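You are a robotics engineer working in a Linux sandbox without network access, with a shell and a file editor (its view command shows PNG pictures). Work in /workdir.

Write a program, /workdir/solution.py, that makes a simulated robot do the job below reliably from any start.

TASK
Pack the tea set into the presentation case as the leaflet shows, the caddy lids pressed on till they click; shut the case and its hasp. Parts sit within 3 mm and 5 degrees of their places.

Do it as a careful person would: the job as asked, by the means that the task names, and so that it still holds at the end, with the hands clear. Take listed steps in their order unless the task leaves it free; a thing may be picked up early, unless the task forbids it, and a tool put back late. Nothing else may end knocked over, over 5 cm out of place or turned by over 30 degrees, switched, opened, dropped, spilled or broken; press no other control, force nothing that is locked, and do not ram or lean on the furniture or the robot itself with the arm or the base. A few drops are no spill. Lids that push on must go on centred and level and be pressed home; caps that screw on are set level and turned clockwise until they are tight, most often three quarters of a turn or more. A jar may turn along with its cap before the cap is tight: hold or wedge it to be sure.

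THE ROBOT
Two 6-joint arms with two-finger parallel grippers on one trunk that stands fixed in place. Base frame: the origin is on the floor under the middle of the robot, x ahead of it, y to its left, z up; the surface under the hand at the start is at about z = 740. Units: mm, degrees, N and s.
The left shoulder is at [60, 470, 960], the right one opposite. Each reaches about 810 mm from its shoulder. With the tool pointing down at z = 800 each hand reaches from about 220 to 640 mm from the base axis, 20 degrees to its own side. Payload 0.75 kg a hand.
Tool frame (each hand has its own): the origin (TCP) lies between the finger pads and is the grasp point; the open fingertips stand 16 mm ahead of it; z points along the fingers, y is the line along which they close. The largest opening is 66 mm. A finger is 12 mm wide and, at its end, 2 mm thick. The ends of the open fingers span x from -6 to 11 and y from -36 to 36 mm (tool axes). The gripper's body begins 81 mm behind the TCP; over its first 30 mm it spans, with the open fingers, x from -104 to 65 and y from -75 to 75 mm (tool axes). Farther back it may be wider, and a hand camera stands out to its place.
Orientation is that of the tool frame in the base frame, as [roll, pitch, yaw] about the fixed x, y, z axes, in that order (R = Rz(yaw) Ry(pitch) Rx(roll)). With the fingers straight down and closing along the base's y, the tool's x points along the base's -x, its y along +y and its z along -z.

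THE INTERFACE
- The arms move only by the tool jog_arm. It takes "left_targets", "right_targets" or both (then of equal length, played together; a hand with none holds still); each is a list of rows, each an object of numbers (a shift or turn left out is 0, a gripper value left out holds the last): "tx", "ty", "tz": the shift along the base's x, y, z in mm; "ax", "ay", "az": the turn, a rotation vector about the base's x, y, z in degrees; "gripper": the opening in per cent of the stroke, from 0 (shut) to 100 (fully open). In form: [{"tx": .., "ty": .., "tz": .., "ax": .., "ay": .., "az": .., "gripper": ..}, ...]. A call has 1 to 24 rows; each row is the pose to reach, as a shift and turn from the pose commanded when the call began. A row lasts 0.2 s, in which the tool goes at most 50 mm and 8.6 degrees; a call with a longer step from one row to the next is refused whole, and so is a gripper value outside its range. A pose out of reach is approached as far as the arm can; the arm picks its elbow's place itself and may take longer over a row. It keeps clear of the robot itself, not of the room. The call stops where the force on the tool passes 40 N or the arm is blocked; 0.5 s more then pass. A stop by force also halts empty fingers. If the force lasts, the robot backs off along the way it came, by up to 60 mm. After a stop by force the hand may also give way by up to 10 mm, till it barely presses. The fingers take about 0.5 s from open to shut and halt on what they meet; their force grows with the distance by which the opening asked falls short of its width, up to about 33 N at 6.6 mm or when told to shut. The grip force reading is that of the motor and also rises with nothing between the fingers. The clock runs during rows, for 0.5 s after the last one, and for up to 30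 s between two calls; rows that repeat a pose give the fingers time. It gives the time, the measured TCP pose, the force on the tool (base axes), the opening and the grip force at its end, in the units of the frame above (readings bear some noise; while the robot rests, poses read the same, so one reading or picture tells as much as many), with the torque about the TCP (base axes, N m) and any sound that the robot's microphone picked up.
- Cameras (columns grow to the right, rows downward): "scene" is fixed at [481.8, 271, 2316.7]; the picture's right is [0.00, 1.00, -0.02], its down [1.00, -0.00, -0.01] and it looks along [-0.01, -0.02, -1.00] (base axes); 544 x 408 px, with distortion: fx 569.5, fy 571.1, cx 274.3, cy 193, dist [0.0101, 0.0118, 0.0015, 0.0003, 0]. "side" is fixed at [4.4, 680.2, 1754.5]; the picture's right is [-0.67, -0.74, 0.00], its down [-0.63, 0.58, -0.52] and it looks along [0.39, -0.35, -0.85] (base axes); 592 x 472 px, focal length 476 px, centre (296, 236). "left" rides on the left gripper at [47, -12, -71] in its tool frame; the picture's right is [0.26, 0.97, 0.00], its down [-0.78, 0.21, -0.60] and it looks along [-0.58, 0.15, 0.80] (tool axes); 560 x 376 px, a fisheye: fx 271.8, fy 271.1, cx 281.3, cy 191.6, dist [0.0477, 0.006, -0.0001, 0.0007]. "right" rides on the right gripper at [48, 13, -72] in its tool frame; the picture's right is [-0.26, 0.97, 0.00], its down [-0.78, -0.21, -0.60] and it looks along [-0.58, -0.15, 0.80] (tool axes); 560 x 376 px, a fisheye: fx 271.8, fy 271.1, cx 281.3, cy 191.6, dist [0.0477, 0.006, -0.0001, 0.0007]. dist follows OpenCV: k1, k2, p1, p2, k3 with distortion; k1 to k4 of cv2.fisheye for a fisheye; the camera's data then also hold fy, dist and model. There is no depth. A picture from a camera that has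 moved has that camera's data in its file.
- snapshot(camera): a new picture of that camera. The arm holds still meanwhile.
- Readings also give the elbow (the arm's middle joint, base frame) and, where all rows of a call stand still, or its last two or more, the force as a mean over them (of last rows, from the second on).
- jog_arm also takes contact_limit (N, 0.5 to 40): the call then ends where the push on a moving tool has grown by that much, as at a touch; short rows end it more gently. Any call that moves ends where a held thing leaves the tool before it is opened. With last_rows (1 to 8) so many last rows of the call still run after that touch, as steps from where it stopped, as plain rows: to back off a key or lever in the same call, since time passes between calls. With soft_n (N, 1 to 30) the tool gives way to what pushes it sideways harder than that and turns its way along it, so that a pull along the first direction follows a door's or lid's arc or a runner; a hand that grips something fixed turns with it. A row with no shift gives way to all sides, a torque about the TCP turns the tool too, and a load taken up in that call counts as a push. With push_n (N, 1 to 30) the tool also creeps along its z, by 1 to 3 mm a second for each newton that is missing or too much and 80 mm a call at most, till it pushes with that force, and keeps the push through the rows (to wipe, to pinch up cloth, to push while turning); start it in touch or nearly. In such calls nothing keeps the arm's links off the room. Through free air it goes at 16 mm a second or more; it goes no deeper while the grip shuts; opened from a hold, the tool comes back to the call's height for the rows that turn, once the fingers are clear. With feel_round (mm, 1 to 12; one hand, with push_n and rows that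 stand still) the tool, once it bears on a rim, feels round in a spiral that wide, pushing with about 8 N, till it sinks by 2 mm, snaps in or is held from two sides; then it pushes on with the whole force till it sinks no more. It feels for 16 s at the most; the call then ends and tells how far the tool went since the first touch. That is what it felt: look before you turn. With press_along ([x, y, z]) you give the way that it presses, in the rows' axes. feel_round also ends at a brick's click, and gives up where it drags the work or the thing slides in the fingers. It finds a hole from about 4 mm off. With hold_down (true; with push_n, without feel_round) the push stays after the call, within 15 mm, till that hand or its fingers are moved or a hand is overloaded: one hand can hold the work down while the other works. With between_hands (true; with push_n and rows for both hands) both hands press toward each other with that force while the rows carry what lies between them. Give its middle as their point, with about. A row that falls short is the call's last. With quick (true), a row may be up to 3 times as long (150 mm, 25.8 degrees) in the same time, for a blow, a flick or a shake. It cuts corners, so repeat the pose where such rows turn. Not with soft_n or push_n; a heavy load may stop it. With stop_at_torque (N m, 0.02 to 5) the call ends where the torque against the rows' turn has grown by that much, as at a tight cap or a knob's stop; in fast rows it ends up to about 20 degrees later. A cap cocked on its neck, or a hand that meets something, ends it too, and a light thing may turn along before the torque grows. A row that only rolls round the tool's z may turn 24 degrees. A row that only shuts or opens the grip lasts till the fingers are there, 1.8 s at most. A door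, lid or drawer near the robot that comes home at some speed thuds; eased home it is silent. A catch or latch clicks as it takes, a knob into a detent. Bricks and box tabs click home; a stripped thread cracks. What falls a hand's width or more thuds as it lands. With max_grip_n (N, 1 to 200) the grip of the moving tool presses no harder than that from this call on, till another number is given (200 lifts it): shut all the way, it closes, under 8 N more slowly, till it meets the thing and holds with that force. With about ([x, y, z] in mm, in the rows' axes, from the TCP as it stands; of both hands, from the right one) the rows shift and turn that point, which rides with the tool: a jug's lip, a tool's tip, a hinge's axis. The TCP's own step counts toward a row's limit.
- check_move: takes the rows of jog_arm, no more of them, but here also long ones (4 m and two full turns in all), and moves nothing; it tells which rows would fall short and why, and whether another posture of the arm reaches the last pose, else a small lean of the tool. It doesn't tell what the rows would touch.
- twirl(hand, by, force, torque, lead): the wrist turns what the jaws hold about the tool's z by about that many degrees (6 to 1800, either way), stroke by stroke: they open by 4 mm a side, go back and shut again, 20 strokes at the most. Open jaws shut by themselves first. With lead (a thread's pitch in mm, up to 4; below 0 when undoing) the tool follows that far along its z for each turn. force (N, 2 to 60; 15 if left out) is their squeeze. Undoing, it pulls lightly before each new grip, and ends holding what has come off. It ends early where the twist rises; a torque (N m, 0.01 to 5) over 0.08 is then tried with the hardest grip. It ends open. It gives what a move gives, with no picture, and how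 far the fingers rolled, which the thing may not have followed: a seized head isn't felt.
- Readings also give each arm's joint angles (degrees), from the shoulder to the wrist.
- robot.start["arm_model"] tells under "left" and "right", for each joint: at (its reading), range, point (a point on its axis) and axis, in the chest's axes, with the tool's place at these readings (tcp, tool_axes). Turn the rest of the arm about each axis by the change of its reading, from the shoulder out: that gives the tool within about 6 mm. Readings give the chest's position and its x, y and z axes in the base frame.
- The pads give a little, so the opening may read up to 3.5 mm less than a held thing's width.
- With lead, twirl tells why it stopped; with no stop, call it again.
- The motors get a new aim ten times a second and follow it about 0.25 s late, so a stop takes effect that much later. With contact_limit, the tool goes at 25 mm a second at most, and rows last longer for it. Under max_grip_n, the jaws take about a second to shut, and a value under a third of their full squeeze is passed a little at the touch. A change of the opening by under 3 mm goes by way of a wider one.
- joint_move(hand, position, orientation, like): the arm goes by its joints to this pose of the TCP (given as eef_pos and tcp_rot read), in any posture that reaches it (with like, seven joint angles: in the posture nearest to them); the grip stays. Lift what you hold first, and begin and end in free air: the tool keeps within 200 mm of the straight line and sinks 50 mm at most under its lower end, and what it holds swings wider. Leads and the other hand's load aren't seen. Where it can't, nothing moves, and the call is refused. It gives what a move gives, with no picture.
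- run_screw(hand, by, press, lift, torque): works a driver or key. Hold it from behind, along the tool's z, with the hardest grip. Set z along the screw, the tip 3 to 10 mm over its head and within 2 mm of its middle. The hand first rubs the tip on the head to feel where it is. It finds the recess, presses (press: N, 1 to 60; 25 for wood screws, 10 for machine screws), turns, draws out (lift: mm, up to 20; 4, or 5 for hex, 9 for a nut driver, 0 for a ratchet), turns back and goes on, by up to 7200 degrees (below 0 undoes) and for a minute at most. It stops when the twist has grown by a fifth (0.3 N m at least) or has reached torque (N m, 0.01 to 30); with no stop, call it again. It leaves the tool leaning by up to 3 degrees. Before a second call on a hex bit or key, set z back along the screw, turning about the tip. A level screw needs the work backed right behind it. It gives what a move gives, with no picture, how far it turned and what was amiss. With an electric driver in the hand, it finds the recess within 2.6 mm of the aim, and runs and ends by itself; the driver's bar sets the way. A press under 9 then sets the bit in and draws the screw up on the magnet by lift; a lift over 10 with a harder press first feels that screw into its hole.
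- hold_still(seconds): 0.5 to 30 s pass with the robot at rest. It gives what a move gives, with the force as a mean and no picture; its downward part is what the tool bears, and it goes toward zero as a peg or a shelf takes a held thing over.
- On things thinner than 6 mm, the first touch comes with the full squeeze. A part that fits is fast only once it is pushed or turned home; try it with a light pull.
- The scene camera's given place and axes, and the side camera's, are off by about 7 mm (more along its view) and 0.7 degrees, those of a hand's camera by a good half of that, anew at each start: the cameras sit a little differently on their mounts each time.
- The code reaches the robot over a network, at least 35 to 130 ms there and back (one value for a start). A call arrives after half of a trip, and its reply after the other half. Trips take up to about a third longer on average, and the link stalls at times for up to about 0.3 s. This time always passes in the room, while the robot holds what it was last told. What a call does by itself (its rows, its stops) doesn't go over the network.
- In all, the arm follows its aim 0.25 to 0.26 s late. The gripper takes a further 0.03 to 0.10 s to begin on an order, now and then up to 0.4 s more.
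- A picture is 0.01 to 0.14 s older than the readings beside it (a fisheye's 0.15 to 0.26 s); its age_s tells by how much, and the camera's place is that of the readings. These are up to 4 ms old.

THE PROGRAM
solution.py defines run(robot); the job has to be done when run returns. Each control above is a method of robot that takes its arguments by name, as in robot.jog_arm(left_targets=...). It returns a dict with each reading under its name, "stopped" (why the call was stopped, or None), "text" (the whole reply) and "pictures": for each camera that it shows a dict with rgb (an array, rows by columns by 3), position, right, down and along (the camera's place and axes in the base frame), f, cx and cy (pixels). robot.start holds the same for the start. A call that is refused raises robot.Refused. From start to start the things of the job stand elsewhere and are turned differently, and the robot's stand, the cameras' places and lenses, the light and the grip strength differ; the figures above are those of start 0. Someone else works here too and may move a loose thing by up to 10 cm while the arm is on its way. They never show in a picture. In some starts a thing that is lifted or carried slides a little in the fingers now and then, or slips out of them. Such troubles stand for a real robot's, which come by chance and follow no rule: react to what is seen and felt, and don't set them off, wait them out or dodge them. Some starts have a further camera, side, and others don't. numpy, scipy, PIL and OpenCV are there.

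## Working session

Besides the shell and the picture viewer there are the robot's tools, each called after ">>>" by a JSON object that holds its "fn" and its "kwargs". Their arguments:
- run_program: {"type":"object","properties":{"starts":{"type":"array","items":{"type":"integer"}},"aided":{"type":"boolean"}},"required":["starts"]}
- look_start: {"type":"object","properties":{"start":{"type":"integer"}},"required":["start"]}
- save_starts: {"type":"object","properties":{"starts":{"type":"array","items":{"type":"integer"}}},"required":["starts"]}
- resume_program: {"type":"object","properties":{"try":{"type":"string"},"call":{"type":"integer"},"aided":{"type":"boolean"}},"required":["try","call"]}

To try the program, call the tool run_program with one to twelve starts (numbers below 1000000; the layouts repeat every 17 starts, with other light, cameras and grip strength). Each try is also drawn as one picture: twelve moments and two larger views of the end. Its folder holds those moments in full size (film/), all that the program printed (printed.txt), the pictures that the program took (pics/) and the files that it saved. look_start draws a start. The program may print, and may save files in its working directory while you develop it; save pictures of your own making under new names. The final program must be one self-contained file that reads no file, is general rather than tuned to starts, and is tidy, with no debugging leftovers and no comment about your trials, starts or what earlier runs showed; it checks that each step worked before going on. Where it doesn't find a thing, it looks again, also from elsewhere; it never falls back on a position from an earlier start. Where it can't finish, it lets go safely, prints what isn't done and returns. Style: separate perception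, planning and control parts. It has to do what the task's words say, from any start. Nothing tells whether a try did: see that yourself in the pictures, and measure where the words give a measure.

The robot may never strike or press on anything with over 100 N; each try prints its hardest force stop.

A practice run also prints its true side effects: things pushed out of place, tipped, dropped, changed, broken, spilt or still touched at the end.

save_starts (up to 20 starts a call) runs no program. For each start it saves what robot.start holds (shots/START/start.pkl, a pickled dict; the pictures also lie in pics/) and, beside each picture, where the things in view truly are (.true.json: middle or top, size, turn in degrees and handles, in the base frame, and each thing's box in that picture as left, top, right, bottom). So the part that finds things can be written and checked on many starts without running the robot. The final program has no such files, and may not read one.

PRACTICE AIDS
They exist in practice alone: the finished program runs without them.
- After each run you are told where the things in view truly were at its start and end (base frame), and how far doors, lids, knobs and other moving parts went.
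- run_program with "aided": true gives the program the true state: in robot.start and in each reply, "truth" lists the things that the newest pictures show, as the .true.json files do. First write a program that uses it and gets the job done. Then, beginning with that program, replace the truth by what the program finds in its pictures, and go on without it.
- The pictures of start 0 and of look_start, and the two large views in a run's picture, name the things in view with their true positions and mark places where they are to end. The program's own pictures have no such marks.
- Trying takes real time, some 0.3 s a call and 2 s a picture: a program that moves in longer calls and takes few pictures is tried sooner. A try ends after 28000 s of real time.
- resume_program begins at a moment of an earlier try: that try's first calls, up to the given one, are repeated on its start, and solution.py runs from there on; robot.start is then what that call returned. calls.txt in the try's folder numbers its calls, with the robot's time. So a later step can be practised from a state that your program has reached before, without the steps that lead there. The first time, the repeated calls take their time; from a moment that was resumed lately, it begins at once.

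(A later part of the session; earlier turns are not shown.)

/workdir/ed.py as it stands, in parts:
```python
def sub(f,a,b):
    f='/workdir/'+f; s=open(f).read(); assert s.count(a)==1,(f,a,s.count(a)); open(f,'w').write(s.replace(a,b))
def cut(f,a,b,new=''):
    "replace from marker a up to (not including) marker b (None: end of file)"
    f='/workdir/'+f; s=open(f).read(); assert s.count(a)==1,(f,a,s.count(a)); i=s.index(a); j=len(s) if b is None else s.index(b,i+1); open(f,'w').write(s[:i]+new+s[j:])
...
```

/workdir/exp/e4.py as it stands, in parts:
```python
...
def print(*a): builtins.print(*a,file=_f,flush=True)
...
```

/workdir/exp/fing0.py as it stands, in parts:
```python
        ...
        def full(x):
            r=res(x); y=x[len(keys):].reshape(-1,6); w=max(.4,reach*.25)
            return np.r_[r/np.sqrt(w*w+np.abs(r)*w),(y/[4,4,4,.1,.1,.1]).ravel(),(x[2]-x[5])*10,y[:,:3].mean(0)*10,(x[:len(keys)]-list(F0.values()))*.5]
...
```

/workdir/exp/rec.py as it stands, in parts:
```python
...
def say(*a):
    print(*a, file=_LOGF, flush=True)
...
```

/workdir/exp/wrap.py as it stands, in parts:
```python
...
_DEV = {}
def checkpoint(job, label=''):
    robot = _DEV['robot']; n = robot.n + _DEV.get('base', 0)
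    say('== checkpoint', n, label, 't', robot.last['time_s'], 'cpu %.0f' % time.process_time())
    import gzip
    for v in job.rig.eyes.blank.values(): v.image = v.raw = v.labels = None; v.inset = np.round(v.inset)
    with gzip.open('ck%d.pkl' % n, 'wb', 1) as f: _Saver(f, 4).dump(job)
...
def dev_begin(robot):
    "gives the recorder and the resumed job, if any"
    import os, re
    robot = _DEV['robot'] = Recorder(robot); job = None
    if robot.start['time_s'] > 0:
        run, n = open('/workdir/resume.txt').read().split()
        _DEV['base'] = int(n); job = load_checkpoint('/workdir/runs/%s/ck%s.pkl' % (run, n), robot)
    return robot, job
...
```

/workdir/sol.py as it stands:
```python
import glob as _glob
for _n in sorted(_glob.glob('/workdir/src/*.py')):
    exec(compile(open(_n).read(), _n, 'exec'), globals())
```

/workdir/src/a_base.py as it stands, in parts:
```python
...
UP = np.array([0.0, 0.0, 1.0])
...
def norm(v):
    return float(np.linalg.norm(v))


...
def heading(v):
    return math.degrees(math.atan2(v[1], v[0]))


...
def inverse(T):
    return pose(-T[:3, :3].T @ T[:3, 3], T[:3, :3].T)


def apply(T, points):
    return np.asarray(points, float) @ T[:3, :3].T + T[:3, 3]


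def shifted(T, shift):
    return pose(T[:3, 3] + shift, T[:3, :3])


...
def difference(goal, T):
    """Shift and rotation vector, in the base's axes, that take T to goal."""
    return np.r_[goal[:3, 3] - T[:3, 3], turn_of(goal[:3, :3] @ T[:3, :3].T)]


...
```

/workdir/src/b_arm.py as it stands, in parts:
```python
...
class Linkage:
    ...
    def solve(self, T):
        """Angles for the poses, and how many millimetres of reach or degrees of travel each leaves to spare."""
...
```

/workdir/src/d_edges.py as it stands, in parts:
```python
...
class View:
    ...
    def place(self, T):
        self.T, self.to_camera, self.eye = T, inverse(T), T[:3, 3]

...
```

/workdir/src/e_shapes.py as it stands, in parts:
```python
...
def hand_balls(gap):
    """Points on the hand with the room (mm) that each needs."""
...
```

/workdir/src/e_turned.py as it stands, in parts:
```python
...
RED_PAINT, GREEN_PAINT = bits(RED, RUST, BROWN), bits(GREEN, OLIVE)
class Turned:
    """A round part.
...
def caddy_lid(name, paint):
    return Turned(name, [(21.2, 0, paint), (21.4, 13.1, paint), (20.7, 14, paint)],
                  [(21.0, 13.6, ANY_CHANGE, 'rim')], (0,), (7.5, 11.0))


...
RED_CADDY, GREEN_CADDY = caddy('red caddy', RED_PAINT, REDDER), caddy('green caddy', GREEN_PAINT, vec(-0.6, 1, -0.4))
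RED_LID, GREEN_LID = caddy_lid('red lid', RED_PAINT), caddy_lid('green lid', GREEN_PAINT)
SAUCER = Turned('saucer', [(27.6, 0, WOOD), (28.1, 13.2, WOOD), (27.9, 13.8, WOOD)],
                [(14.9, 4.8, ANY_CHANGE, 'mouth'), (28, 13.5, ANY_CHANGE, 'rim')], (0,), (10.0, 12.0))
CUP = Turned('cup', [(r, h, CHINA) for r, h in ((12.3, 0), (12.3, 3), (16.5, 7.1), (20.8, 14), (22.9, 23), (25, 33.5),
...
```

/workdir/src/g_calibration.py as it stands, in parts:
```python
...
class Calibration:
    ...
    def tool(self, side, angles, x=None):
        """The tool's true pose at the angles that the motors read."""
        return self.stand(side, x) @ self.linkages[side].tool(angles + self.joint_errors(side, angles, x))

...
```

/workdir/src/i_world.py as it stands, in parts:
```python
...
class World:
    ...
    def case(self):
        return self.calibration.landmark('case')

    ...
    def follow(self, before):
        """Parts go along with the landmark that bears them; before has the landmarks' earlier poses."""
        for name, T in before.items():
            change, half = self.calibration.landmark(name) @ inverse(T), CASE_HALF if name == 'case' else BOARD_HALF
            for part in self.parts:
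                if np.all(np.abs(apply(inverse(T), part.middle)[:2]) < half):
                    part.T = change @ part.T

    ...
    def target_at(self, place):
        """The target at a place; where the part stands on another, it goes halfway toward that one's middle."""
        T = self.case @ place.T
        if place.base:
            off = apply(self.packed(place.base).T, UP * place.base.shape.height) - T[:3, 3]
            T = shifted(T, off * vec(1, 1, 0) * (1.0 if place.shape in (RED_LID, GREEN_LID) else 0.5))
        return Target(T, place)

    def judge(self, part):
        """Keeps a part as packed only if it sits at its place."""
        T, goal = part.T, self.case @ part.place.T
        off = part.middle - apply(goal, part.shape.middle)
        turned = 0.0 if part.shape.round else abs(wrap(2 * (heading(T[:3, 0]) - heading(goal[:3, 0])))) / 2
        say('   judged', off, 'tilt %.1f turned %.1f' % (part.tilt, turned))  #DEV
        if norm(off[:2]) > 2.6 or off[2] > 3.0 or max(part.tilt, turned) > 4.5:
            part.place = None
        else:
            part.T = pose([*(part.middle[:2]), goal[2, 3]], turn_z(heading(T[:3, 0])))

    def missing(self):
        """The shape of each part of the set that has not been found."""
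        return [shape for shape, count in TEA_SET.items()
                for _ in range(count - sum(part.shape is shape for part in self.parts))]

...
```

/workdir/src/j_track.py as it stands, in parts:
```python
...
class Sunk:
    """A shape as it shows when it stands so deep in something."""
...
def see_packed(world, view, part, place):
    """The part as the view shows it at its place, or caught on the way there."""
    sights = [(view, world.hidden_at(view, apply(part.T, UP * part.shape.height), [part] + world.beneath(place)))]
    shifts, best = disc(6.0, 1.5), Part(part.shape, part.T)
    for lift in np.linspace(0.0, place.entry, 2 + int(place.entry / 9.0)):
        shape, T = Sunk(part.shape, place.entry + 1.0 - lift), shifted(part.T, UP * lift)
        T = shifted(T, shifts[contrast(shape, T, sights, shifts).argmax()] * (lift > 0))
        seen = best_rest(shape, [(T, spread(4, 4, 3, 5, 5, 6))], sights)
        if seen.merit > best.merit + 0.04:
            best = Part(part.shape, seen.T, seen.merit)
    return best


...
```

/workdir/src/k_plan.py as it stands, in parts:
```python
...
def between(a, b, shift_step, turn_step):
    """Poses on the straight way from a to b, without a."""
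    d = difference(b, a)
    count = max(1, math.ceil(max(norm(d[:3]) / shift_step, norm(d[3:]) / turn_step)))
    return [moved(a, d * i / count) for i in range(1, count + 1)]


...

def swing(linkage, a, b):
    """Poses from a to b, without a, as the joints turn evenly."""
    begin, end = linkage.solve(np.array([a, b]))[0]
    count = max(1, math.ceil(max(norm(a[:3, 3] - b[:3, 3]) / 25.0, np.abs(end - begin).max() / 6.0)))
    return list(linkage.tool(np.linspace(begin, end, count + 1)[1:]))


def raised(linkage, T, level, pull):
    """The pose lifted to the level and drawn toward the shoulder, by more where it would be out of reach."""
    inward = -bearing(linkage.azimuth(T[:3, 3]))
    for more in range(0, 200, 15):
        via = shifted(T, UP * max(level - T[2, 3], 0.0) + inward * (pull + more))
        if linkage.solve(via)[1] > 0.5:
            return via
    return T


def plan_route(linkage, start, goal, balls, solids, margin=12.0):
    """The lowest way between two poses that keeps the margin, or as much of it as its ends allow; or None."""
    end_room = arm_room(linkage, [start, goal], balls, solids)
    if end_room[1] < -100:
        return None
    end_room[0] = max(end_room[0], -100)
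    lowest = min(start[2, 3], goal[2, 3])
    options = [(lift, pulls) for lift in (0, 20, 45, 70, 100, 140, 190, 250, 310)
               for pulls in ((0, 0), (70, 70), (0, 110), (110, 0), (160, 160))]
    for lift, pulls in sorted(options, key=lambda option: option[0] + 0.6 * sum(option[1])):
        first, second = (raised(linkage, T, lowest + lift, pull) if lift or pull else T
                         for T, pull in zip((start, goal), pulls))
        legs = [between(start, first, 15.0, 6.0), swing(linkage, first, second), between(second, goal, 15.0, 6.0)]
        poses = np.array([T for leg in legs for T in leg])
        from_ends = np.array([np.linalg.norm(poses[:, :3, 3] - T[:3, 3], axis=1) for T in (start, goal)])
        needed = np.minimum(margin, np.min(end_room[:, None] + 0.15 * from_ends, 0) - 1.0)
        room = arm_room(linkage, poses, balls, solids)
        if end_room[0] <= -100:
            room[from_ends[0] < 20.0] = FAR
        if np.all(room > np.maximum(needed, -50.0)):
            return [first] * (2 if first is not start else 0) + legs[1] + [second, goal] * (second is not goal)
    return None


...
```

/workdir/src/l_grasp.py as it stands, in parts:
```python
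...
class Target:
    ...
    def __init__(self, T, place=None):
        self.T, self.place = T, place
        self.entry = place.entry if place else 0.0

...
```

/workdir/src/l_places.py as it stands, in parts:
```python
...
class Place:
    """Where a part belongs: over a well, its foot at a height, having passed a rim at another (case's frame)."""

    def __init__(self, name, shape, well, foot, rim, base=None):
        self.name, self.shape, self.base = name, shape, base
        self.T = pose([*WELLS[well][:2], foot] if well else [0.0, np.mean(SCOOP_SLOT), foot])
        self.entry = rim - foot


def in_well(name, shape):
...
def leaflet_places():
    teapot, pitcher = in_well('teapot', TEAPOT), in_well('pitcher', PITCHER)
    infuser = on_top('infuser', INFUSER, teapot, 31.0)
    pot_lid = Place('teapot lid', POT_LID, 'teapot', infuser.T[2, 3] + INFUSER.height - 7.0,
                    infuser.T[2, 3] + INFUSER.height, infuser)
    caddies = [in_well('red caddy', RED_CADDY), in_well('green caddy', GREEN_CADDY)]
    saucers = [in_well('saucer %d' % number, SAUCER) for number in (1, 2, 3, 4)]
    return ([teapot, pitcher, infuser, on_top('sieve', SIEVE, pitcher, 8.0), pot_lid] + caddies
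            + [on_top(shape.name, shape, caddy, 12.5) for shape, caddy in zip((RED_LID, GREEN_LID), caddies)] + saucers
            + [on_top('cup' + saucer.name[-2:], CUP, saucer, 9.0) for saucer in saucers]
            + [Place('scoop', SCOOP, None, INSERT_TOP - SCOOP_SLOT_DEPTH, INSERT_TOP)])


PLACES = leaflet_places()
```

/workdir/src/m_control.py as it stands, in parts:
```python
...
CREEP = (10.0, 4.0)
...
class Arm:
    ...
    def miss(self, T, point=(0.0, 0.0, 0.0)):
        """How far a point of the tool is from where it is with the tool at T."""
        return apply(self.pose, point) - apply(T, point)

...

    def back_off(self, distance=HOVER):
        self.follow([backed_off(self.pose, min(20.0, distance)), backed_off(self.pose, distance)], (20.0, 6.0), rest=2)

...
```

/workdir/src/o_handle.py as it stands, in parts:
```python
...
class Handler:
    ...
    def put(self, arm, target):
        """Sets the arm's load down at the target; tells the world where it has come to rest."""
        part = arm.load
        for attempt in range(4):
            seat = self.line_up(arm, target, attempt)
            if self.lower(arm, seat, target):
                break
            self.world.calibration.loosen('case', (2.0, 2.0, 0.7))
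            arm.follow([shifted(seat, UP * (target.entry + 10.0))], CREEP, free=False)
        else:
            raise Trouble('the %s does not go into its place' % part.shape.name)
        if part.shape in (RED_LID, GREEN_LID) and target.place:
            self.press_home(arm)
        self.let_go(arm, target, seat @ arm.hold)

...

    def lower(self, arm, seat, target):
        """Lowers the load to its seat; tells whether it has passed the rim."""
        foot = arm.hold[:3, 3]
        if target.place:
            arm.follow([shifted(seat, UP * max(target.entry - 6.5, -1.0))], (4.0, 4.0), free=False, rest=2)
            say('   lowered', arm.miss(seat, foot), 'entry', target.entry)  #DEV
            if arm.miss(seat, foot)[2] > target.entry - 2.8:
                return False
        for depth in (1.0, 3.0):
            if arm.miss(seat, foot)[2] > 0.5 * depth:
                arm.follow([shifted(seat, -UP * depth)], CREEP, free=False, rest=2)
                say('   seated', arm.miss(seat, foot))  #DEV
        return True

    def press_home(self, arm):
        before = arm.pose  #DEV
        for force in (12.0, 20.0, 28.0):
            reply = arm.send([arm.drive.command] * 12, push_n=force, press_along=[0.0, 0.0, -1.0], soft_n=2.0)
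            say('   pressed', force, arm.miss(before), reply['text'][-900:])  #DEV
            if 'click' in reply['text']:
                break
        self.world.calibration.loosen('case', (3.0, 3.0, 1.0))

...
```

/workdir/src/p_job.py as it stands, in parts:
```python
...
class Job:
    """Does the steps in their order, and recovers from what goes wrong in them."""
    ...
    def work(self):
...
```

```bash
cd /workdir && cat src/g_calibration.py src/j_find.py; cat exp/rec.py exp/wrap.py exp/e13.py
```

```text
# ======================================================================
# Perception: a Kalman filter on the arms' errors, the cameras' mounts and the fixed landmarks
# ======================================================================

def small_poses(steps):
    """Poses of an array of shifts and rotation vectors."""
    T = np.zeros(steps.shape[:-1] + (4, 4))
    T[..., :3, :3] = Rotation.from_rotvec(steps[..., 3:].reshape(-1, 3), degrees=True).as_matrix().reshape(
        steps.shape[:-1] + (3, 3))
    T[..., :3, 3] = steps[..., :3]
    T[..., 3, 3] = 1.0
    return T


def table_poses(places):
    """Poses on the table of an array of x, y and yaw."""
    zero = np.zeros(places.shape[:-1] + (1,))
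    return small_poses(np.concatenate([places[..., :2], zero + TABLE_Z, zero, zero, places[..., 2:]], -1))


class Calibration:
    """Knows where the tools and cameras truly are, and the poses of the case and the boards."""

    JOINT_ERROR = [2.0, 2.0, 2.0, 3.0, 3.0, 3.0]
    SLACK = vec(0.15, 0.15, 0.15, 0.2, 0.2, 0.2)
    SLACK_TRAVEL = 25.0

    def __init__(self, start, linkages):
        self.linkages = linkages
        self.blocks, self.x, self.P = {}, np.zeros(0), np.zeros((0, 0))
        self.base, self.last_angles = {}, {}
        for side in SIDES:
            self.base[side] = inverse(read_pose(start, side)) @ camera_pose(start['pictures'][side])
            self.last_angles[side] = linkages[side].angles(start)
            self._add((side, 'joints'), self.JOINT_ERROR)
            self._add((side, 'sag'), [0.5, 0.5, 0.5, 0.5])
            self._add((side, 'stand'), [1.0, 1.0, 3.0, 0.1, 0.1, 0.1])
            self._add((side, 'slack'), self.SLACK)
            self._add((side, 'mount'), [3.5, 3.5, 3.5, 0.3, 0.3, 0.3])
        self.base['scene'] = camera_pose(start['pictures']['scene'])
        self._add(('scene', 'mount'), [6.0, 6.0, 12.0, 0.6, 0.6, 0.6])

    def _add(self, name, sigmas):
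        n, m = len(self.x), len(sigmas)
        self.blocks[name] = slice(n, n + m)
        self.x = np.r_[self.x, np.zeros(m)]
        self.P = np.pad(self.P, (0, m))
        self.P[n:, n:] = np.diag(np.square(sigmas))

    def _part(self, name, x=None):
        return (self.x if x is None else x)[..., self.blocks[name]]

    def loosen(self, name, sigmas):
        block = self.blocks[name]
        self.P[block, block] += np.diag(np.square(sigmas))

    def set_landmark(self, name, T, sigmas=(25.0, 25.0, 5.0)):
        if name not in self.blocks:
            self._add(name, sigmas)
        block = self.blocks[name]
        self.x[block] = T[0, 3], T[1, 3], heading(T[:3, 0])
        self.P[block], self.P[:, block] = 0.0, 0.0
        self.loosen(name, sigmas)

    def landmark(self, name, x=None):
        return table_poses(self._part(name, x))

    def joint_errors(self, side, angles, x=None):
        errors = self._part((side, 'joints'), x) + self._part((side, 'slack'), x) + 0 * angles
        errors[..., 1:5] += self._part((side, 'sag'), x) * self.linkages[side].loads(angles)[..., 1:5]
        return errors

    def stand(self, side, x=None):
        shoulder = pose(self.linkages[side].shoulder)
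        return shoulder @ small_poses(self._part((side, 'stand'), x)) @ inverse(shoulder)

    def tool(self, side, angles, x=None):
        """The tool's true pose at the angles that the motors read."""
        return self.stand(side, x) @ self.linkages[side].tool(angles + self.joint_errors(side, angles, x))

    def angles_for(self, side, T):
        """The angles that the motors have to read for the tool to be at T, and the reach to spare."""
        true, spare = self.linkages[side].solve(inverse(self.stand(side)) @ T)
        return true - self.joint_errors(side, true - self._part((side, 'joints'))), spare

    def mount(self, name, x=None):
        return self.base[name] @ small_poses(self._part((name, 'mount'), x))

    def seat_camera(self, side, position):
        self.x[self.blocks[side, 'mount']][:3] = apply(inverse(self.base[side]), position)

    def state(self):
        return self.x.copy(), self.P.copy()

    def restore(self, state):
        self.x, self.P = (array.copy() for array in state)

    def forget_slack(self, side, keep):
        block = self.blocks[side, 'slack']
        self.x[block] *= keep
        self.P[block] *= keep
        self.P[:, block] *= keep
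        self.loosen((side, 'slack'), self.SLACK * math.sqrt(1 - keep ** 2))

    def travel(self, side, angles):
        """The part of a joint's error that the model leaves out is forgotten as the arm moves."""
        self.forget_slack(side, 0.9 * math.exp(-norm(angles - self.last_angles[side]) / self.SLACK_TRAVEL))
        self.last_angles[side] = angles

    def _twists(self, place):
        """How a pose, given as a function of the state, shifts at the origin and turns with each state entry."""
        step = 1e-3
        T = place(np.vstack([self.x, self.x + step * np.eye(len(self.x))]))
        D = (T[1:] - T[0]) @ inverse(T[0]) / step
        return np.c_[D[:, :3, 3], D[:, 2, 1], D[:, 0, 2], D[:, 1, 0]].T

    def doubt(self, view, camera, place, points):
        """The largest standard deviation, in pixels, of where the points show."""
        twists = self._twists(place) - self._twists(camera)
        shifts = twists[:3].T[:, None] + np.cross(twists[3:].T[:, None], points)
        J = (view.project(points + 1e-3 * shifts) - view.project(points)) / 1e-3
        return math.sqrt(np.einsum('ipc,ij,jpc->p', J, self.P, J, optimize=True).max())

    def explain_turn(self, camera, rotvec):
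        """The likeliest state in which the camera is turned by so much."""
        J = self._twists(camera)[3:]
        return self.x + self.P @ J.T @ np.linalg.solve(J @ self.P @ J.T, np.radians(rotvec))

    def observe(self, view, camera, shapes, reaches, guess=None):
        """Updates the state from the edges in a view; gives how many of each shape's edges agree, and show.

        camera and each shape's place are functions of the state; shapes are (outline, place, hidden pixels).
        """
        prior, precision = self.x.copy(), np.linalg.inv(self.P)
        if guess is not None:
            self.x = guess
        camera_twists = self._twists(camera)
        twists = [self._twists(place) - camera_twists for _, place, _ in shapes]
        view.place(camera(self.x))
        for reach in reaches:
            width = max(0.45, 0.22 * reach)
            found = []
            for outline, place, hidden in shapes:
                T = place(self.x)
                edges = outline(apply(inverse(T), view.eye))
                found.append((edges.point, view.match(edges.placed(T), reach, hidden)))
            for _ in range(3):
                information, pull, counts = precision.copy(), precision @ (prior - self.x), []
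                for (_, place, _), (points, matches), twist in zip(shapes, found, twists):
                    A, b, agreeing = matches.normal_equations(view, apply(place(self.x), points), np.zeros(3), width)
                    information += twist.T @ A @ twist
                    pull += twist.T @ b
                    counts.append((agreeing, matches.visible.sum()))
                self.x = self.x + np.linalg.solve(information, pull)
                view.place(camera(self.x))
        self.P = np.linalg.inv(information)
        self.P = (self.P + self.P.T) / 2
        return counts

# ======================================================================
# Perception: finding the parts in several views
# ======================================================================

SHAPES_OF_MATERIAL = [((BROWN,), 0.5, (SAUCER,)), ((RED, RUST), 0.01, (RED_CADDY, RED_LID)),
                      ((GREEN, OLIVE), 0.01, (GREEN_CADDY, GREEN_LID)),
                      ((GREY, DARK), 0.5, (CUP, TEAPOT, PITCHER, INFUSER, SIEVE, POT_LID))]
SURE = 0.7
SLIDING = spread(2, 2, 0.02, 0.01, 0.01, 0.01)
LYING_FLAT, LYING_TILTED = spread(8, 8, 0.05, 0.02, 0.02, 10), spread(8, 8, 2, 6, 6, 10)


class Footprints:
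    """What some views show just above the ground, in the cells of a grid."""
    cell = 3.0

    def __init__(self, world, views, low, high):
        self.world, self.views = world, views
        grid = np.stack(np.meshgrid(*(np.arange(a, b, self.cell) for a, b in zip(low, high)), [0.0], indexing='ij'), -1)
        self.shape, self.points = grid.shape[:2], grid.reshape(-1, 3)
        self.points[:, 2] = world.ground(self.points) + 7.0
        self.open = world.in_work_area(self.points)
        self.pixels = [view.project(self.points) for view in views]
        self.labels = np.array([sample(view.labels, uv, DARK, cv2.INTER_NEAREST) for view, uv in zip(views, self.pixels)])
        distances = np.array([np.linalg.norm(self.points - view.eye, axis=1) for view in views])
        self.weights = np.float32(np.clip(330.0 / distances, 0, 1) ** 2 * (distances < 520.0))
        for view, weights in zip(views, self.weights):
            weights *= view.shows(self.points) & ~world.behind_case(view.eye, self.points, 4.0)
        self.inside_case = world.over_case(self.points, 4.0)
        clutter = np.uint8(~self.open | ~self.bare() & (self.weights.sum(0) > 0)).reshape(self.shape)
        wide = cv2.morphologyEx(np.pad(clutter, 40, 'edge'), cv2.MORPH_OPEN, cv2.getStructuringElement(cv2.MORPH_ELLIPSE, (39, 39)))
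        self.open &= wide[40:-40, 40:-40].ravel() == 0
        for part in world.parts:
            self.explain(part)

    def explain(self, part):
        """Leaves out the pixels that show this part."""
        for view, pixels, weights in zip(self.views, self.pixels, self.weights):
            mask = np.zeros_like(view.hidden)
            for hull in part.hulls():
                paint_hull(mask, view, hull)
            if mask.any():
                weights *= sample(grown(mask, 2), pixels, 0, cv2.INTER_NEAREST) == 0

    def share(self, kinds, cells=slice(None)):
        return np.sum(self.weights[:, cells] * among(self.labels[:, cells], kinds), 0)

    def bare(self):
        share = np.where(self.inside_case, self.share((LINING, BAMBOO, NAVY, BOARD, DARK)), self.share((TABLE, BOARD, BAMBOO)))
        return share > 0.3 * self.weights.sum(0)

    def spots(self):
        """Gives the middles of unexplained patches, the widest first, each with the shapes that its colours allow."""
        while True:
            total = self.weights.sum(0)
            taken = np.uint8(self.open & (total > 0.2) & ~self.bare()).reshape(self.shape)
            width = cv2.distanceTransform(np.pad(taken, 1), cv2.DIST_L2, 5)[1:-1, 1:-1] * self.cell
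            if width.max() < 8.5:
                return
            spot = self.points[cv2.GaussianBlur(width, (0, 0), 1.0).argmax()]
            away = np.linalg.norm((self.points - spot)[:, :2], axis=1)
            near = (away < 25.0) & (taken.ravel() > 0)
            self.open &= away > max(width.max(), 15.0)
            yield spot, [shape for kinds, least, shapes in SHAPES_OF_MATERIAL for shape in shapes
                         if self.share(kinds, near).sum() > least * total[near].sum()]

    def scoop(self):
        """The rough pose of the longish patch that is yellower than the boards, or None."""
        yellow = np.zeros(len(self.points))
        for view, pixels, labels, weights in zip(self.views, self.pixels, self.labels, self.weights):
            level = np.log(sample(view.image, pixels) + 3)
            yellow += weights * (level[:, 1] - level[:, 2]) * among(labels, (BOARD, BAMBOO, LINING))
        yellow = yellow / (self.weights.sum(0) + 1e-3) + 0.07 * (self.points[:, 2] < TABLE_Z + 10.0)
        yellow = np.float32(np.clip(yellow - 0.33, 0, 0.12) / 0.12 * (self.open & ~self.inside_case)).reshape(self.shape)
        offsets = self.cell * np.moveaxis(np.indices((49, 49)) - 24.0, 0, -1)
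        best = (0.35, None)
        for yaw in range(0, 180, 5):
            beyond = np.max(np.abs(offsets @ turn_z(yaw)[:2, :2]) - vec(SCOOP.half_length, SCOOP.radius), -1)
            inner, outer = beyond < 0, (beyond > 3) & (beyond < 12)
            merit = cv2.filter2D(yellow, -1, np.float32(inner / inner.sum() - outer / outer.sum()),
                                 borderType=cv2.BORDER_CONSTANT)
            if merit.max() > best[0]:
                best = (merit.max(), pose(self.points[merit.argmax()] - 7.0 * UP, turn_z(yaw)))
        return best[1]


def best_sights(world, views, spot, count, but=()):
    """The views that show the spot best, each with the pixels in which something may hide it."""
    around = spot + 25.0 * np.vstack([np.eye(3), -np.eye(3)[:2], 2 * UP])
    merits = [np.mean(view.shows(around) & ~world.behind_case(view.eye, around)) ** 2 * view.scale_at(spot)
              for view in views]
    return [(views[i], world.hidden_at(views[i], spot + 10.0 * UP, but))
            for i in np.argsort(merits)[::-1][:count] if merits[i] > 0.55 * max(merits)]


def resting_poses(world, shape, spot):
    """Ways in which the shape may rest with its middle over the spot, each with the information that it holds."""
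    ring = Edges.circle(spot, 30.0, ANY_CHANGE, 24)
    levels = world.ground(ring.point)

    def over_spot(R):
        return pose(spot - R @ shape.middle, R)

    for level in np.unique(levels):
        for tilt in shape.tilts:
            for yaw in range(0, 360, 30) if tilt % 180 else [0]:
                T = over_spot(turn_z(yaw) @ turn([0, tilt, 0]))
                points = apply(T, shape.body)
                lowest = points[:, 2].min(where=points[:, 0] > min(world.middle[0] - TABLE_NEAR, spot[0] - 5.0), initial=np.inf)
                yield shifted(T, UP * (level - lowest)), LYING_TILTED if tilt % 180 else LYING_FLAT
    if np.ptp(levels):
        downhill = unit((levels.mean() - levels) @ ring.outward)
        for tilt in (12, 25):
            yield world.dropped(shape, over_spot(turn(np.cross(UP, downhill) * tilt))), LYING_TILTED


def scoop_rests(world, T):
    """Ways in which the scoop may rest about the pose T: level, or with one end on something higher."""
    level = pose(T[:3, 3], turn_z(heading(T[:3, 0])))
    poses = [world.dropped(SCOOP, level @ pose(R=turn([0, pitch, 0]))) for pitch in np.arange(-12, 12.1, 0.5)]
    lowest = min(poses, key=lambda T: T[2, 3])
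    prior = LYING_FLAT if lowest[2, 2] > 0.9999 else spread(8, 8, 0.3, 0.5, 0.5, 10)
    return [(shifted(lowest, lowest[:3, 1] * side), prior) for side in (0.0, 2.5, -2.5)]


def evidence(view, hidden, edges, uv, normals):
    """How well the picture bears out each edge sample at the pixels uv (up to 1), and whether it can tell."""
    seen = sample(hidden, uv, 1, cv2.INTER_NEAREST) == 0
    step = normals * max(1.5, 1.8 * view.scale_at(edges.point.mean(0)))
    inner, outer = np.log(sample(view.image, np.stack([uv - step, uv + step])) + 10)
    sharp = np.clip(strength(outer - inner, edges.change) / 0.3, -0.5, 1.0)
    within = np.maximum(view.holds(uv - step, edges.inside), sharp * (edges.inside >= MIRROR))
    bounds = np.maximum(within - view.holds(uv + step, edges.inside), np.where(view.lenient(edges, uv), 0.7 * sharp, -1.0))
    return seen * np.where(edges.inside > 0, bounds, sharp), seen


def contrast(shape, T, sights, shifts):
    """For each shift of the shape, roughly the share of its edges that the pictures have."""
    gain, count = np.zeros(len(shifts)), 8.0
    middle = apply(T, shape.middle)
    for view, hidden in sights:
        edges = shape.outline(apply(inverse(T), view.eye))[::2].placed(T)
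        if len(edges):
            uv, normals = view.trace(edges)
            uv = uv + (view.project(middle + shifts) - view.project(middle))[:, None]
            gains, seen = evidence(view, hidden, edges, uv, normals)
            gain, count = gain + gains.sum(1), count + seen.sum(1)
    return gain / count


def aim_teapot(T, sights):
    """The teapot's pose, turned about its axis till its spout and its handle lie on those in the pictures."""
    def merit(T):
        total = 0.0
        for view, hidden in sights:
            edges = TEAPOT.tubes(apply(inverse(T), view.eye)).placed(T)
            if len(edges):
                gains, seen = evidence(view, hidden, edges, *view.trace(edges))
                total += gains.sum() - 0.3 * seen.sum()
        return total

    return max((T @ pose(R=turn_z(angle)) for angle in np.arange(0.0, 360.0, 2.5)), key=merit)


def merit_of(shape, T, sights):
    """The share of the shape's edges that the pictures have, where each view may be a little off."""
    fits = [refine(shape.outline, [sight], T, SLIDING, (3, 2)) for sight in sights]
    return sum(fit.agreeing for fit in fits) / (sum(fit.visible for fit in fits) + 10.0)


def best_rest(shape, starts, sights):
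    """The part that results from the most promising of some (pose, information) to start from."""
    def fitted(shape, T, prior):
        reaches = (7, 5, 4, 3, 2) if sights[0][0].scale_at(T[:3, 3]) > 1.3 else (4, 3, 2)
        T = refine(shape.outline, sights, T, prior, reaches).T
        return Part(shape, T, merit_of(shape, T, sights) + 0.04 * (T[2, 2] > 0.999)), prior

    part, prior = max((fitted(shape.core, *start) for start in starts), key=lambda fit: fit[0].merit)
    return fitted(shape, aim_teapot(part.T, sights), prior)[0] if shape is TEAPOT else part


def identify(world, sights, spot, shapes):
    """For each shape that may lie at the spot, the part that best explains the views."""
    slant = np.mean([(view.eye - spot) / (view.eye - spot)[2] for view, _ in sights], 0) - UP
    grid = cube_grid(45.0, 2.5)
    grid = grid[grid[:, 2] == 0]
    parts, best_rough = {}, 0.0
    for upright in (True, False):
        guesses = {shape: [] for shape in shapes}
        for shape in shapes:
            reach = slant * 0.45 * shape.height
            along = np.clip(grid @ reach / (reach @ reach + 1e-6), -1, 1)
            shifts = grid[np.linalg.norm(grid - along[:, None] * reach, axis=1) < 13.0]
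            for T, prior in resting_poses(world, shape, spot + 0.9 * reach):
                if upright == (T[2, 2] > 0.999):
                    merits = contrast(shape.core, T, sights[:3], shifts)
                    guesses[shape].append((merits.max(), shifted(T, shifts[merits.argmax()]), prior))
                    best_rough = max(best_rough, merits.max())
        for shape in shapes:
            starts = [guess[1:] for guess in sorted(guesses[shape], key=lambda guess: -guess[0])[:4]
                      if guess[0] > max(best_rough - 0.22, 0.2)]
            if starts:
                part = best_rest(shape, starts, sights)
                parts[shape] = max(part, parts.get(shape, part), key=lambda part: part.merit)
        if any(part.merit > SURE + 0.06 for part in parts.values()):
            break
    return parts


def find_parts(world, views, low, high):
    """The parts that the set still lacks, as far as the views show them between two corners; and the spots in doubt."""
    footprints = Footprints(world, views, low, high)
    missing, spots = world.missing(), []
    for spot, shapes in footprints.spots():
        parts = identify(world, best_sights(world, views, spot, 4), spot, [shape for shape in shapes if shape in missing])
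        spots.append((spot, parts))
        best = max(parts.values(), key=lambda part: part.merit, default=None)
        if best and best.merit > 0.45:
            footprints.explain(best)
    merits = np.array([[parts[shape].merit if shape in parts else 0.0 for shape in missing] for _, parts in spots])
    found, doubtful = [], dict(enumerate(spot for spot, _ in spots))
    for i, k in zip(*linear_sum_assignment(merits.reshape(len(spots), len(missing)), maximize=True)):
        if merits[i, k] > 0.45:
            part = spots[i][1][missing[k]]
            found.append(part)
            if part.merit > max([SURE] + [other.merit + 0.04 for other in spots[i][1].values() if other is not part]):
                del doubtful[i]
    T = footprints.scoop() if SCOOP in missing else None
    if T is not None:
        found.append(best_rest(SCOOP, scoop_rests(world, T), best_sights(world, views, T[:3, 3], 3)))
    return found, [doubtful[i] for i in sorted(doubtful, key=lambda i: -merits[i].max(initial=0.0))]

# ---------------- development wrapper (not part of the final program)
import pickle as _pickle
np.set_printoptions(suppress=True, precision=1, linewidth=200)
_LOGF = open('log.txt', 'w')
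def say(*a):
    print(*a, file=_LOGF, flush=True)
class Recorder:
    def __init__(s, robot):
        s._r = robot; s.start = robot.start; s.Refused = robot.Refused; s.n = 0; s.last = robot.start
        s._f = open('calls.pkl', 'wb'); s._put('start', {}, robot.start)
    def _put(s, name, kw, o):
        o = dict(o)
        if o.get('pictures'):
            o['pictures'] = {c: dict(p, rgb=cv2.imencode('.png', np.asarray(p['rgb'])[..., :3], [cv2.IMWRITE_PNG_COMPRESSION, 1])[1].tobytes()) for c, p in o['pictures'].items()}
        _pickle.dump((name, kw, o), s._f); s._f.flush()
    def __getattr__(s, name):
        f = getattr(s._r, name)
        def call(**kw):
            o = f(**kw); s.n += 1; s._put(name, kw, o); s.last = o if 'time_s' in o else s.last
            extra = {k: v for k, v in o.items() if not k.startswith(('left_', 'right_', 'chest')) and k not in ('text', 'pictures', 'truth', 'time_s', 'stops so far') and 'allow a turn' not in k and not k.startswith('stopped in') and v}
            if extra: say('   call', s.n, name, extra)
            return o
        return call
    def note(s, kind, **k):
        _pickle.dump(('note', dict(k, kind=kind, n=s.n), {}), s._f); s._f.flush()

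class _Saver(_pickle.Pickler):
    def persistent_id(s, o):
        if isinstance(o, Recorder): return ('robot',)
        if isinstance(o, type) and globals().get(o.__name__) is o and o.__module__ == Recorder.__module__: return ('g', o.__name__)
        if isinstance(o, (Turned, Scoop)): return ('s', o.name)
        if isinstance(o, Place): return ('p', o.name)
class _Loader(_pickle.Unpickler):
    def persistent_load(s, k):
        if k[0] == 'robot': return s.robot
        if k[0] == 'g': return globals()[k[1]]
        return next(x for x in (TEA_SET if k[0] == 's' else PLACES) if x.name == k[1])
_DEV = {}
def checkpoint(job, label=''):
    robot = _DEV['robot']; n = robot.n + _DEV.get('base', 0)
    say('== checkpoint', n, label, 't', robot.last['time_s'], 'cpu %.0f' % time.process_time())
    import gzip
    for v in job.rig.eyes.blank.values(): v.image = v.raw = v.labels = None; v.inset = np.round(v.inset)
    with gzip.open('ck%d.pkl' % n, 'wb', 1) as f: _Saver(f, 4).dump(job)
def load_checkpoint(path, robot):
    import gzip
    L = _Loader(gzip.open(path, 'rb')); L.robot = robot
    return L.load()
def dev_begin(robot):
    "gives the recorder and the resumed job, if any"
    import os, re
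    robot = _DEV['robot'] = Recorder(robot); job = None
    if robot.start['time_s'] > 0:
        run, n = open('/workdir/resume.txt').read().split()
        _DEV['base'] = int(n); job = load_checkpoint('/workdir/runs/%s/ck%s.pkl' % (run, n), robot)
    return robot, job
def dev_view(kind, view, seen, was):
    robot = _DEV['robot']; d = difference(seen.T, was.T)
    say('   %s #%d %s merit %.2f d %s tilt %.1f' % (kind, robot.n, seen.shape.name, seen.merit, d, seen.tilt), {k[0]: '%d/%d' % tuple(v) for k, v in view.support.items()}, view.astray or '')
    robot.note('view', what=kind, shape=seen.shape.name, T=seen.T, was=was.T, cam=view.T, merit=seen.merit, hidden=np.packbits(view.hidden))
def dev_note(kind, view, world):
    robot = _DEV['robot']
    say('   %s #%d' % (kind, robot.n), {k[0]: '%d/%d' % tuple(v) for k, v in getattr(view, 'support', {}).items()}, getattr(view, 'astray', '') or '')
    robot.note('lidview', what=kind, cam=view.T, case=world.case, lid=world.lid_angle, hidden=np.packbits(view.hidden))
def dev_snap(rig, arm):
    side = arm.side
    picture = rig.robot.snapshot(camera=side)['pictures'][side]
    dev_note('snap', View(picture, arm.pose @ rig.calibration.mount(side)), rig.world)
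    if 'side' in _DEV.get('cams', ()): rig.robot.snapshot(camera='side')

def run(robot):
    robot, job = dev_begin(robot)
    job = job or Job(robot)
    try:
        job.work()
    except Trouble as e:
        print('FAILED', e)
    checkpoint(job, 'end')
    print('calls', robot.n, 'case', job.world.case[:2, 3], heading(job.world.case[:3, 0]), 'missing', [s.name for s in job.world.missing()])
```

```bash
cd /workdir && cat ed.py && cat exp/mock.py | head -120 && grep -n "lowered\|seated\|above\|judged\|leg \|left #" runs/021_start14/log.txt | head -40
```

```text
def sub(f,a,b):
    f='/workdir/'+f; s=open(f).read(); assert s.count(a)==1,(f,a,s.count(a)); open(f,'w').write(s.replace(a,b))
def cut(f,a,b,new=''):
    "replace from marker a up to (not including) marker b (None: end of file)"
    f='/workdir/'+f; s=open(f).read(); assert s.count(a)==1,(f,a,s.count(a)); i=s.index(a); j=len(s) if b is None else s.index(b,i+1); open(f,'w').write(s[:i]+new+s[j:])
def add(f,t): open('/workdir/'+f,'a').write(t)
"planning-level dry run: perfect arms, perception stubbed"
import sys,types
from mk import *
import sol
G=vars(sol)
class Mock:
    class Refused(Exception): pass
    def __init__(s,rig,start):
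        s.rig=rig; s.start=start; s.n=0; s.t=0; s.snaps=0
        s.T={a.side:a.linkage.tool(a.angles) for a in rig.arms}; s.gap={a.side:66. for a in rig.arms}; s.last=s.reply()
        for a in rig.arms: a.drive.command=s.T[a.side]; a.robot=s; a.drive.x[:]=0; a.drive.learn=lambda *a:None; a.drive.restart=lambda *a:None
        rig.robot=rig.eyes.robot=s
    def note(s,*a,**k): pass
    def reply(s):
        o=dict(stopped=None,text='',time_s=s.t)
        for k,T in s.T.items(): o.update({k+'_eef_pos':T[:3,3].copy(),k+'_tcp_rot':Rotation.from_matrix(T[:3,:3]).as_euler('xyz',degrees=True),k+'_finger_gap':s.gap[k],k+'_force':[0,0,0],k+'_finger_force':0.})
        s.last=o; return o
    def jog_arm(s,**k):
        s.n+=1
        for side in SIDES:
            rows=k.get(side+'_targets')
            if rows:
                assert len(rows)<=24; s.t+=.2*len(rows)+.5; r=rows[-1]; s.T[side]=moved(s.T[side],np.array([r.get(x,0) for x in ROW_KEYS]))
                if 'gripper' in r:
                    s.gap0=s.gap[side]; s.gap[side]=r['gripper']*.66
                    if r['gripper']==0 and 'max_grip_n' in k:
                        arm=s.rig.arms[side=='right']; p=min(s.rig.world.parts,key=lambda p:norm(p.middle-arm.pose[:3,3]))
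                        s.gap[side]=26 if s.rig.world.lid_touched else p.shape.width-1 if k['max_grip_n']<100 else s.gap0-14
        o=s.reply()
        if 'push_n' in k: o['text']='click'
        return o
    def hold_still(s,**k): return s.reply()
    def snapshot(s,camera):
        s.n+=1; s.snaps+=1; p=dict(s.start['pictures'][camera])
        if camera!='scene':
            C=s.T[camera]@s.rig.calibration.base[camera]; p.update(position=C[:3,3],right=C[:3,0],down=C[:3,1],along=C[:3,2])
        return dict(s.reply(),pictures={camera:p})
DEEP='deep' in sys.argv
def stub(name,f):
    orig=G[name]
    def g(*a,**k):
        if DEEP: orig(*a,**k)
        return f(*a,**k)
    G[name]=g
stub('see_again',lambda w,v,p,*a,**k:Part(p.shape,w.dropped(p.shape,pose(p.T[:3,3],turn_onto(p.T[:3,2],UP)@p.T[:3,:3])) if 1<p.tilt<22 and getattr(p,'touched',0) else p.T,.9))
stub('see_packed',lambda w,v,p,*a,**k:Part(p.shape,p.T,.9))
def _ih(v,tool,shape,hold): return Part(shape,tool@hold,.9)
stub('see_in_hand',_ih)
_carry=Arm.carry
def carry(s,p,h):
    if p: p.touched=1
    _carry(s,p,h)
Arm.carry=carry
def locate(s,v): v.support={}; v.astray=[]; v.anchor=s.world.case
Eyes.locate=locate
VERB='v' in sys.argv
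G['say']=lambda *a:print(*a) if VERB or not str(a[0]).startswith('  ') else None
G['dev_view']=G['checkpoint']=G['dev_note']=G['dev_snap']=lambda *a,**k:None
def _hasp(w,v):
    w.looks=getattr(w,'looks',0)+1; return (5,np.zeros(3)) if w.looks<3 else (90,np.zeros(3))
G['see_hasp']=_hasp
def mock_rig(i):
    rig,D=rig_of(i); return rig,Mock(rig,next(calls_of(RUNS[i]))[2])

def stock(s): raise SystemExit('stock wanted: '+str([x.name for x in s.world.missing()]))
Rig.take_stock=stock
def bearings(s):
    for a in s.arms: s.park(a)
Rig.get_bearings=bearings
def mock_job(i):
    rig,m=mock_rig(i); rig.world.unknown=[]; rig.world.lid_touched=rig.world.hasp_shut=False; job=Job.__new__(Job); job.rig=rig; job.world=rig.world; job.handler=Handler(rig); return job,m
if __name__=='__main__':
    for i in [int(a) for a in sys.argv[1:] if a.isdigit()]:
        job,m=mock_job(i); t0=time.process_time(); print('=====',i,job.world.case[:2,3],job.world.middle[:2])
        if 'haul' in sys.argv: G['PLACES']=[]
        try: job.work()
        except (Trouble,SystemExit) as e: print('FAILED',e)
        print('calls',m.n,'cpu %.0f'%(time.process_time()-t0),flush=True)
7: leg teapot left risk 1.07 lean 10 tilt 1 final
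14:   above [ 0.2 -0.8 -0.4]
15:   lowered [-2.   1.2 20.9] entry 31.0
16:   seated [ 2.2 -1.   3.9]
17:   seated [ 2.5 -1.3  3.9]
18:   left #60 teapot merit 0.77 d [ 1.1 -1.6 -0.6  0.3  0.8  0.1] tilt 0.8 {'c': '125/134', 'l': '27/39'} 
19:   judged [ 1.4 -1.7 -0.6] tilt 0.8 turned 0.1
21: leg pitcher left risk 0.78 lean 0 tilt 0 [280.  18. 740.]
27:   above [ 1.6  1.8 -0.4]
28:   seated [1.8 2.6 0.2]
29:   left #75 pitcher merit 0.87 d [ 2.5  1.9  0.1 -0.  -0.   0. ] tilt 0.0 {'c': '196/202', 'l': '17/29', 'r': '26/29'} 
31: leg pitcher right risk 0.42 lean 20 tilt 0 final
38:   above [-0.2 -0.2 -0. ]
39:   lowered [-2.8 -2.9 14.8] entry 28.0
40:   seated [-0.3 -0.7  1.5]
41:   left #99 pitcher merit 0.89 d [ 0.2  0.1  1.1 -0.2  0.1  0. ] tilt 0.3 {'c': '110/126'} 
42:   judged [0.3 0.2 1.1] tilt 0.3 turned 0.0
44: leg infuser left risk 0.38 lean 20 tilt 0 final
51:   above [-0.3  0.5 -0.7]
52:   lowered [-1.9  2.2 21.8] entry 31.0
53:   seated [ 1.1 -0.1  4.4]
54:   seated [ 1.3 -0.4  3.7]
55:   left #127 infuser merit 0.80 d [ 2.1 -1.4  0.3  0.3 -0.5  0. ] tilt 0.6 {'c': '109/113', 'l': '13/23'} 
56:   judged [ 2.6 -2.4  0.3] tilt 0.6 turned 0.0
58: leg infuser left risk 0.45 lean 20 tilt 1 final
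65:   above [-1.   0.1 -0.3]
66:   lowered [-0.9  0.7 22.3] entry 31.0
67:   seated [ 0.5 -0.3  2.9]
68:   seated [ 0.7 -0.4  2.5]
69:   left #152 infuser merit 0.79 d [ 1.7 -1.5  0.4  0.  -0.5  0. ] tilt 0.5 {'c': '97/103', 'l': '11/20'} 
70:   judged [ 2.3 -2.4  0.4] tilt 0.5 turned 0.0
72: leg infuser left risk 0.44 lean 20 tilt 0 final
79:   above [-0.7 -0.1  0.1]
80:   lowered [-0.4  0.1 24. ] entry 31.0
81:   seated [ 0.8 -1.9  1.9]
82:   seated [ 1.  -2.   1.9]
83:   left #170 infuser merit 0.77 d [ 2.3 -2.7  0.4  0.2 -0.4  0. ] tilt 0.4 {'c': '96/101', 'l': '11/19'} 
84:   judged [ 2.9 -3.6  0.4] tilt 0.4 turned 0.0
86: leg infuser left risk 0.45 lean 20 tilt 0 final
93:   above [-1.   1.8 -1.8]
```

```bash
cd /workdir && cat > /tmp/p1.py <<'EOF'
from ed import *
cut('src/o_handle.py','    def lower(self, arm, seat, target):','    def press_home(self, arm):','''    def lower(self, arm, seat, target):
        """Lowers the load till it is seated or the fingertips reach the rim; tells whether it has passed the rim."""
        tips = apply(inverse(arm.hold), hand_balls(arm.gap)[:, :3])[:, 2].min()
        stop = max(target.sunk + 0.7 - tips, 0.0)
        if target.place and arm.descend(seat, max(target.entry - 6.0, stop), target.entry - 3.2) > target.entry - 3.0:
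            return False
        if arm.miss(seat, arm.hold[:3, 3])[2] > stop + 1.5:
            arm.descend(seat, stop, stop + 2.0)
        return True

''')
sub('src/m_control.py','''    def back_off(self''','''    def descend(self, seat, height, enough):
        """Lowers the load toward a height over its seat, and once more if that is not enough; gives its height."""
        foot, aim = self.hold[:3, 3], height
        for _ in range(2):
            self.follow([shifted(seat, UP * aim)], (4.0, 4.0) if self.miss(seat, foot)[2] < aim + 14.0 else CREEP, free=False, rest=2)
            reached = self.miss(seat, foot)[2]
            say('   lowered', self.miss(seat, foot), 'aim %.1f' % aim)  #DEV
            if reached < enough:
                break
            aim -= min(reached - height, 3.5)
        return reached

    def back_off(self''')
sub('src/l_places.py','''    """Where a part belongs: over a well, its foot at a height, having passed a rim at another (case's frame)."""
''','''    """Where a part belongs: over a well, its foot at a height, having passed a rim at another (case's frame).

    It is sunk so deep into what bears it, unless it goes over that, as a caddy's lid does.
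    """
''')
sub('src/l_places.py','''        self.entry = rim - foot
''','''        self.entry = rim - foot
        self.sunk = 0.0 if shape in CADDY_LIDS else self.entry
''')
sub('src/l_places.py','zip((RED_LID, GREEN_LID), caddies)','zip(CADDY_LIDS, caddies)')
sub('src/e_turned.py','''SAUCER = Turned(''','''CADDY_LIDS = RED_LID, GREEN_LID
SAUCER = Turned(''')
sub('src/e_turned.py',"RED_LID, GREEN_LID = caddy_lid('red lid', RED_PAINT), caddy_lid('green lid', GREEN_PAINT)\nCADDY_LIDS = RED_LID, GREEN_LID\n","CADDY_LIDS = RED_LID, GREEN_LID = caddy_lid('red lid', RED_PAINT), caddy_lid('green lid', GREEN_PAINT)\n")
sub('src/l_grasp.py','self.entry = place.entry if place else 0.0','self.entry, self.sunk = (place.entry, place.sunk) if place else (0.0, 0.0)')
sub('src/i_world.py','place.shape in (RED_LID, GREEN_LID)','place.shape in CADDY_LIDS')
sub('src/o_handle.py','part.shape in (RED_LID, GREEN_LID)','part.shape in CADDY_LIDS')
sub('src/j_track.py','Sunk(part.shape, place.entry + 1.0 - lift)','Sunk(part.shape, place.sunk + 1.0 - lift if place.sunk else -1.0)')
sub('src/i_world.py','''        if norm(off[:2]) > 2.6 or off[2] > 3.0 or max(part.tilt, turned) > 4.5:''','''        if norm(off[:2]) > 3.6 or off[2] > 3.0 or max(part.tilt, turned) > 4.5:''')
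cut('src/k_plan.py','def swing(linkage, a, b):','def raised(','''def swing(linkage, a, b, pace=(34.0, 6.7)):
    """Poses from a to b, without a, as the joints turn together; they lie at most a pace (mm, degrees) apart."""
    begin, end = linkage.solve(np.array([a, b]))[0]
    shares = np.linspace(0.0, 1.0, 41)
    poses = linkage.tool(begin + shares[:, None] * (end - begin))
    steps = np.abs(np.array([difference(second, first) for first, second in zip(poses, poses[1:])]))
    paces = np.max([np.linalg.norm(steps[:, :3], axis=1) / pace[0], np.linalg.norm(steps[:, 3:], axis=1) / pace[1],
                    np.full(40, np.abs(end - begin).max() / 40 / 8.0) + 1e-6], 0)
    total = np.r_[0.0, np.cumsum(paces)]
    shares = np.interp(np.linspace(0.0, total[-1], math.ceil(total[-1]) + 1)[1:], total, shares)
    return list(linkage.tool(begin + shares[:, None] * (end - begin)))


''')
sub('src/k_plan.py','''        legs = [between(start, first, 15.0, 6.0), swing(linkage, first, second), between(second, goal, 15.0, 6.0)]''','''        legs = [between(start, first, 15.0, 6.0), swing(linkage, first, second, (25.0, 8.0)), between(second, goal, 15.0, 6.0)]''')
sub('src/k_plan.py','+ legs[1] + [second, goal]','+ swing(linkage, first, second) + [second, goal]')
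sub('src/k_plan.py','steps = np.abs(np.array([difference(second, first) for first, second in zip(poses, poses[1:])]))','steps = np.array([difference(second, first) for first, second in zip(poses, poses[1:])])')
EOF
./py /tmp/p1.py; cat py; cat sol.py | head -20; cat > exp/e13.py <<'EOF'

def run(robot):
    robot, job = dev_begin(robot)
    job = job or Job(robot)
    _DEV['troubles'] = 0
    recover = job.recover
    def counted(self, trouble, plain=Job.recover):
        _DEV['troubles'] += 1
        if _DEV['troubles'] > 5: raise SystemError('too many troubles')
        return plain(self, trouble)
    Job.recover = counted
    try:
        job.work()
    except (Trouble, SystemError) as e:
        print('FAILED', e)
    checkpoint(job, 'end')
    print('calls', robot.n, 'cpu %.0f' % time.process_time(), 'case', job.world.case[:2, 3], heading(job.world.case[:3, 0]), 'missing', [s.name for s in job.world.missing()])
EOF
./build exp/rec.py exp/wrap.py exp/e13.py; ./py exp/mock.py 14 | tail -30
```

```text
#!/bin/bash
OMP_NUM_THREADS=1 OPENBLAS_NUM_THREADS=1 PYTHONPATH=/workdir:/workdir/exp:$PYTHONPATH exec python3 "$@"
import glob as _glob
for _n in sorted(_glob.glob('/workdir/src/*.py')):
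    exec(compile(open(_n).read(), _n, 'exec'), globals())
3213 solution.py
===== 14 [494.49 -31.94] [456. -26.]
 leg teapot left risk 1.09 lean 10 tilt 0 final
 leg pitcher left risk 0.78 lean 0 tilt 0 [280.  18. 740.]
 leg pitcher right risk 0.42 lean 20 tilt 0 final
 leg infuser left risk 0.38 lean 20 tilt 0 final
 leg sieve left risk 0.87 lean 40 tilt 0 final
 leg teapot lid left risk 0.38 lean 20 tilt 0 final
 leg red caddy left risk 0.69 lean 0 tilt 0 [280.  18. 740.]
 leg red caddy right risk 0.33 lean 10 tilt 0 final
 leg green caddy left risk 0.63 lean 0 tilt 0 [280.  18. 740.]
 leg green caddy right risk 0.27 lean 0 tilt 0 final
 leg red lid left risk 0.69 lean 0 tilt 0 [280.  18. 740.]
 leg red lid right risk 0.31 lean 10 tilt 0 final
 leg green lid left risk 0.71 lean 0 tilt 0 [280.  18. 740.]
 leg green lid right risk 0.35 lean 10 tilt 0 final
 leg saucer 1 left risk 0.30 lean 0 tilt 0 final
 leg saucer 2 right risk 0.60 lean 10 tilt 0 final
 leg saucer 3 right risk 0.27 lean 0 tilt 0 final
 leg saucer 4 right risk 0.25 lean 11 tilt 11 final
 leg cup 1 right risk 0.64 lean 30 tilt 0 final
 leg cup 2 right risk 0.30 lean 10 tilt 0 final
 leg cup 3 right risk 0.62 lean 7 tilt 63 [ 472.   -390.    751.79]
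 leg cup 3 right risk 0.17 lean 0 tilt 0 final
 leg cup 4 right risk 0.52 lean 35 tilt 65 final
 leg scoop right risk 0.77 lean 0 tilt 0 final
 lid right lean 80 40
 hasp right lean 42
calls 402 cpu 49
```

```bash
cd /workdir && cat > exp/e15.py <<'EOF'

import os as _os
_START = int(_os.getcwd().split('start')[-1]) if 'start' in _os.getcwd() else 0
_GROUPS = {3: 'c', 9: 'c', 31: 'c', 4: 's', 14: 's', 20: 't'}
_G = _GROUPS.get(_START, 'c')
PLACES[:] = PLACES[:5] if _G == 't' else PLACES[5:9] if _G == 'c' else [PLACES[i] for i in (9, 10, 11, 12, 13, 16, 17)]
Job.shut = lambda self: None
EOF
./build exp/rec.py exp/wrap.py exp/e13.py exp/e15.py
```

```text
3220 solution.py
```

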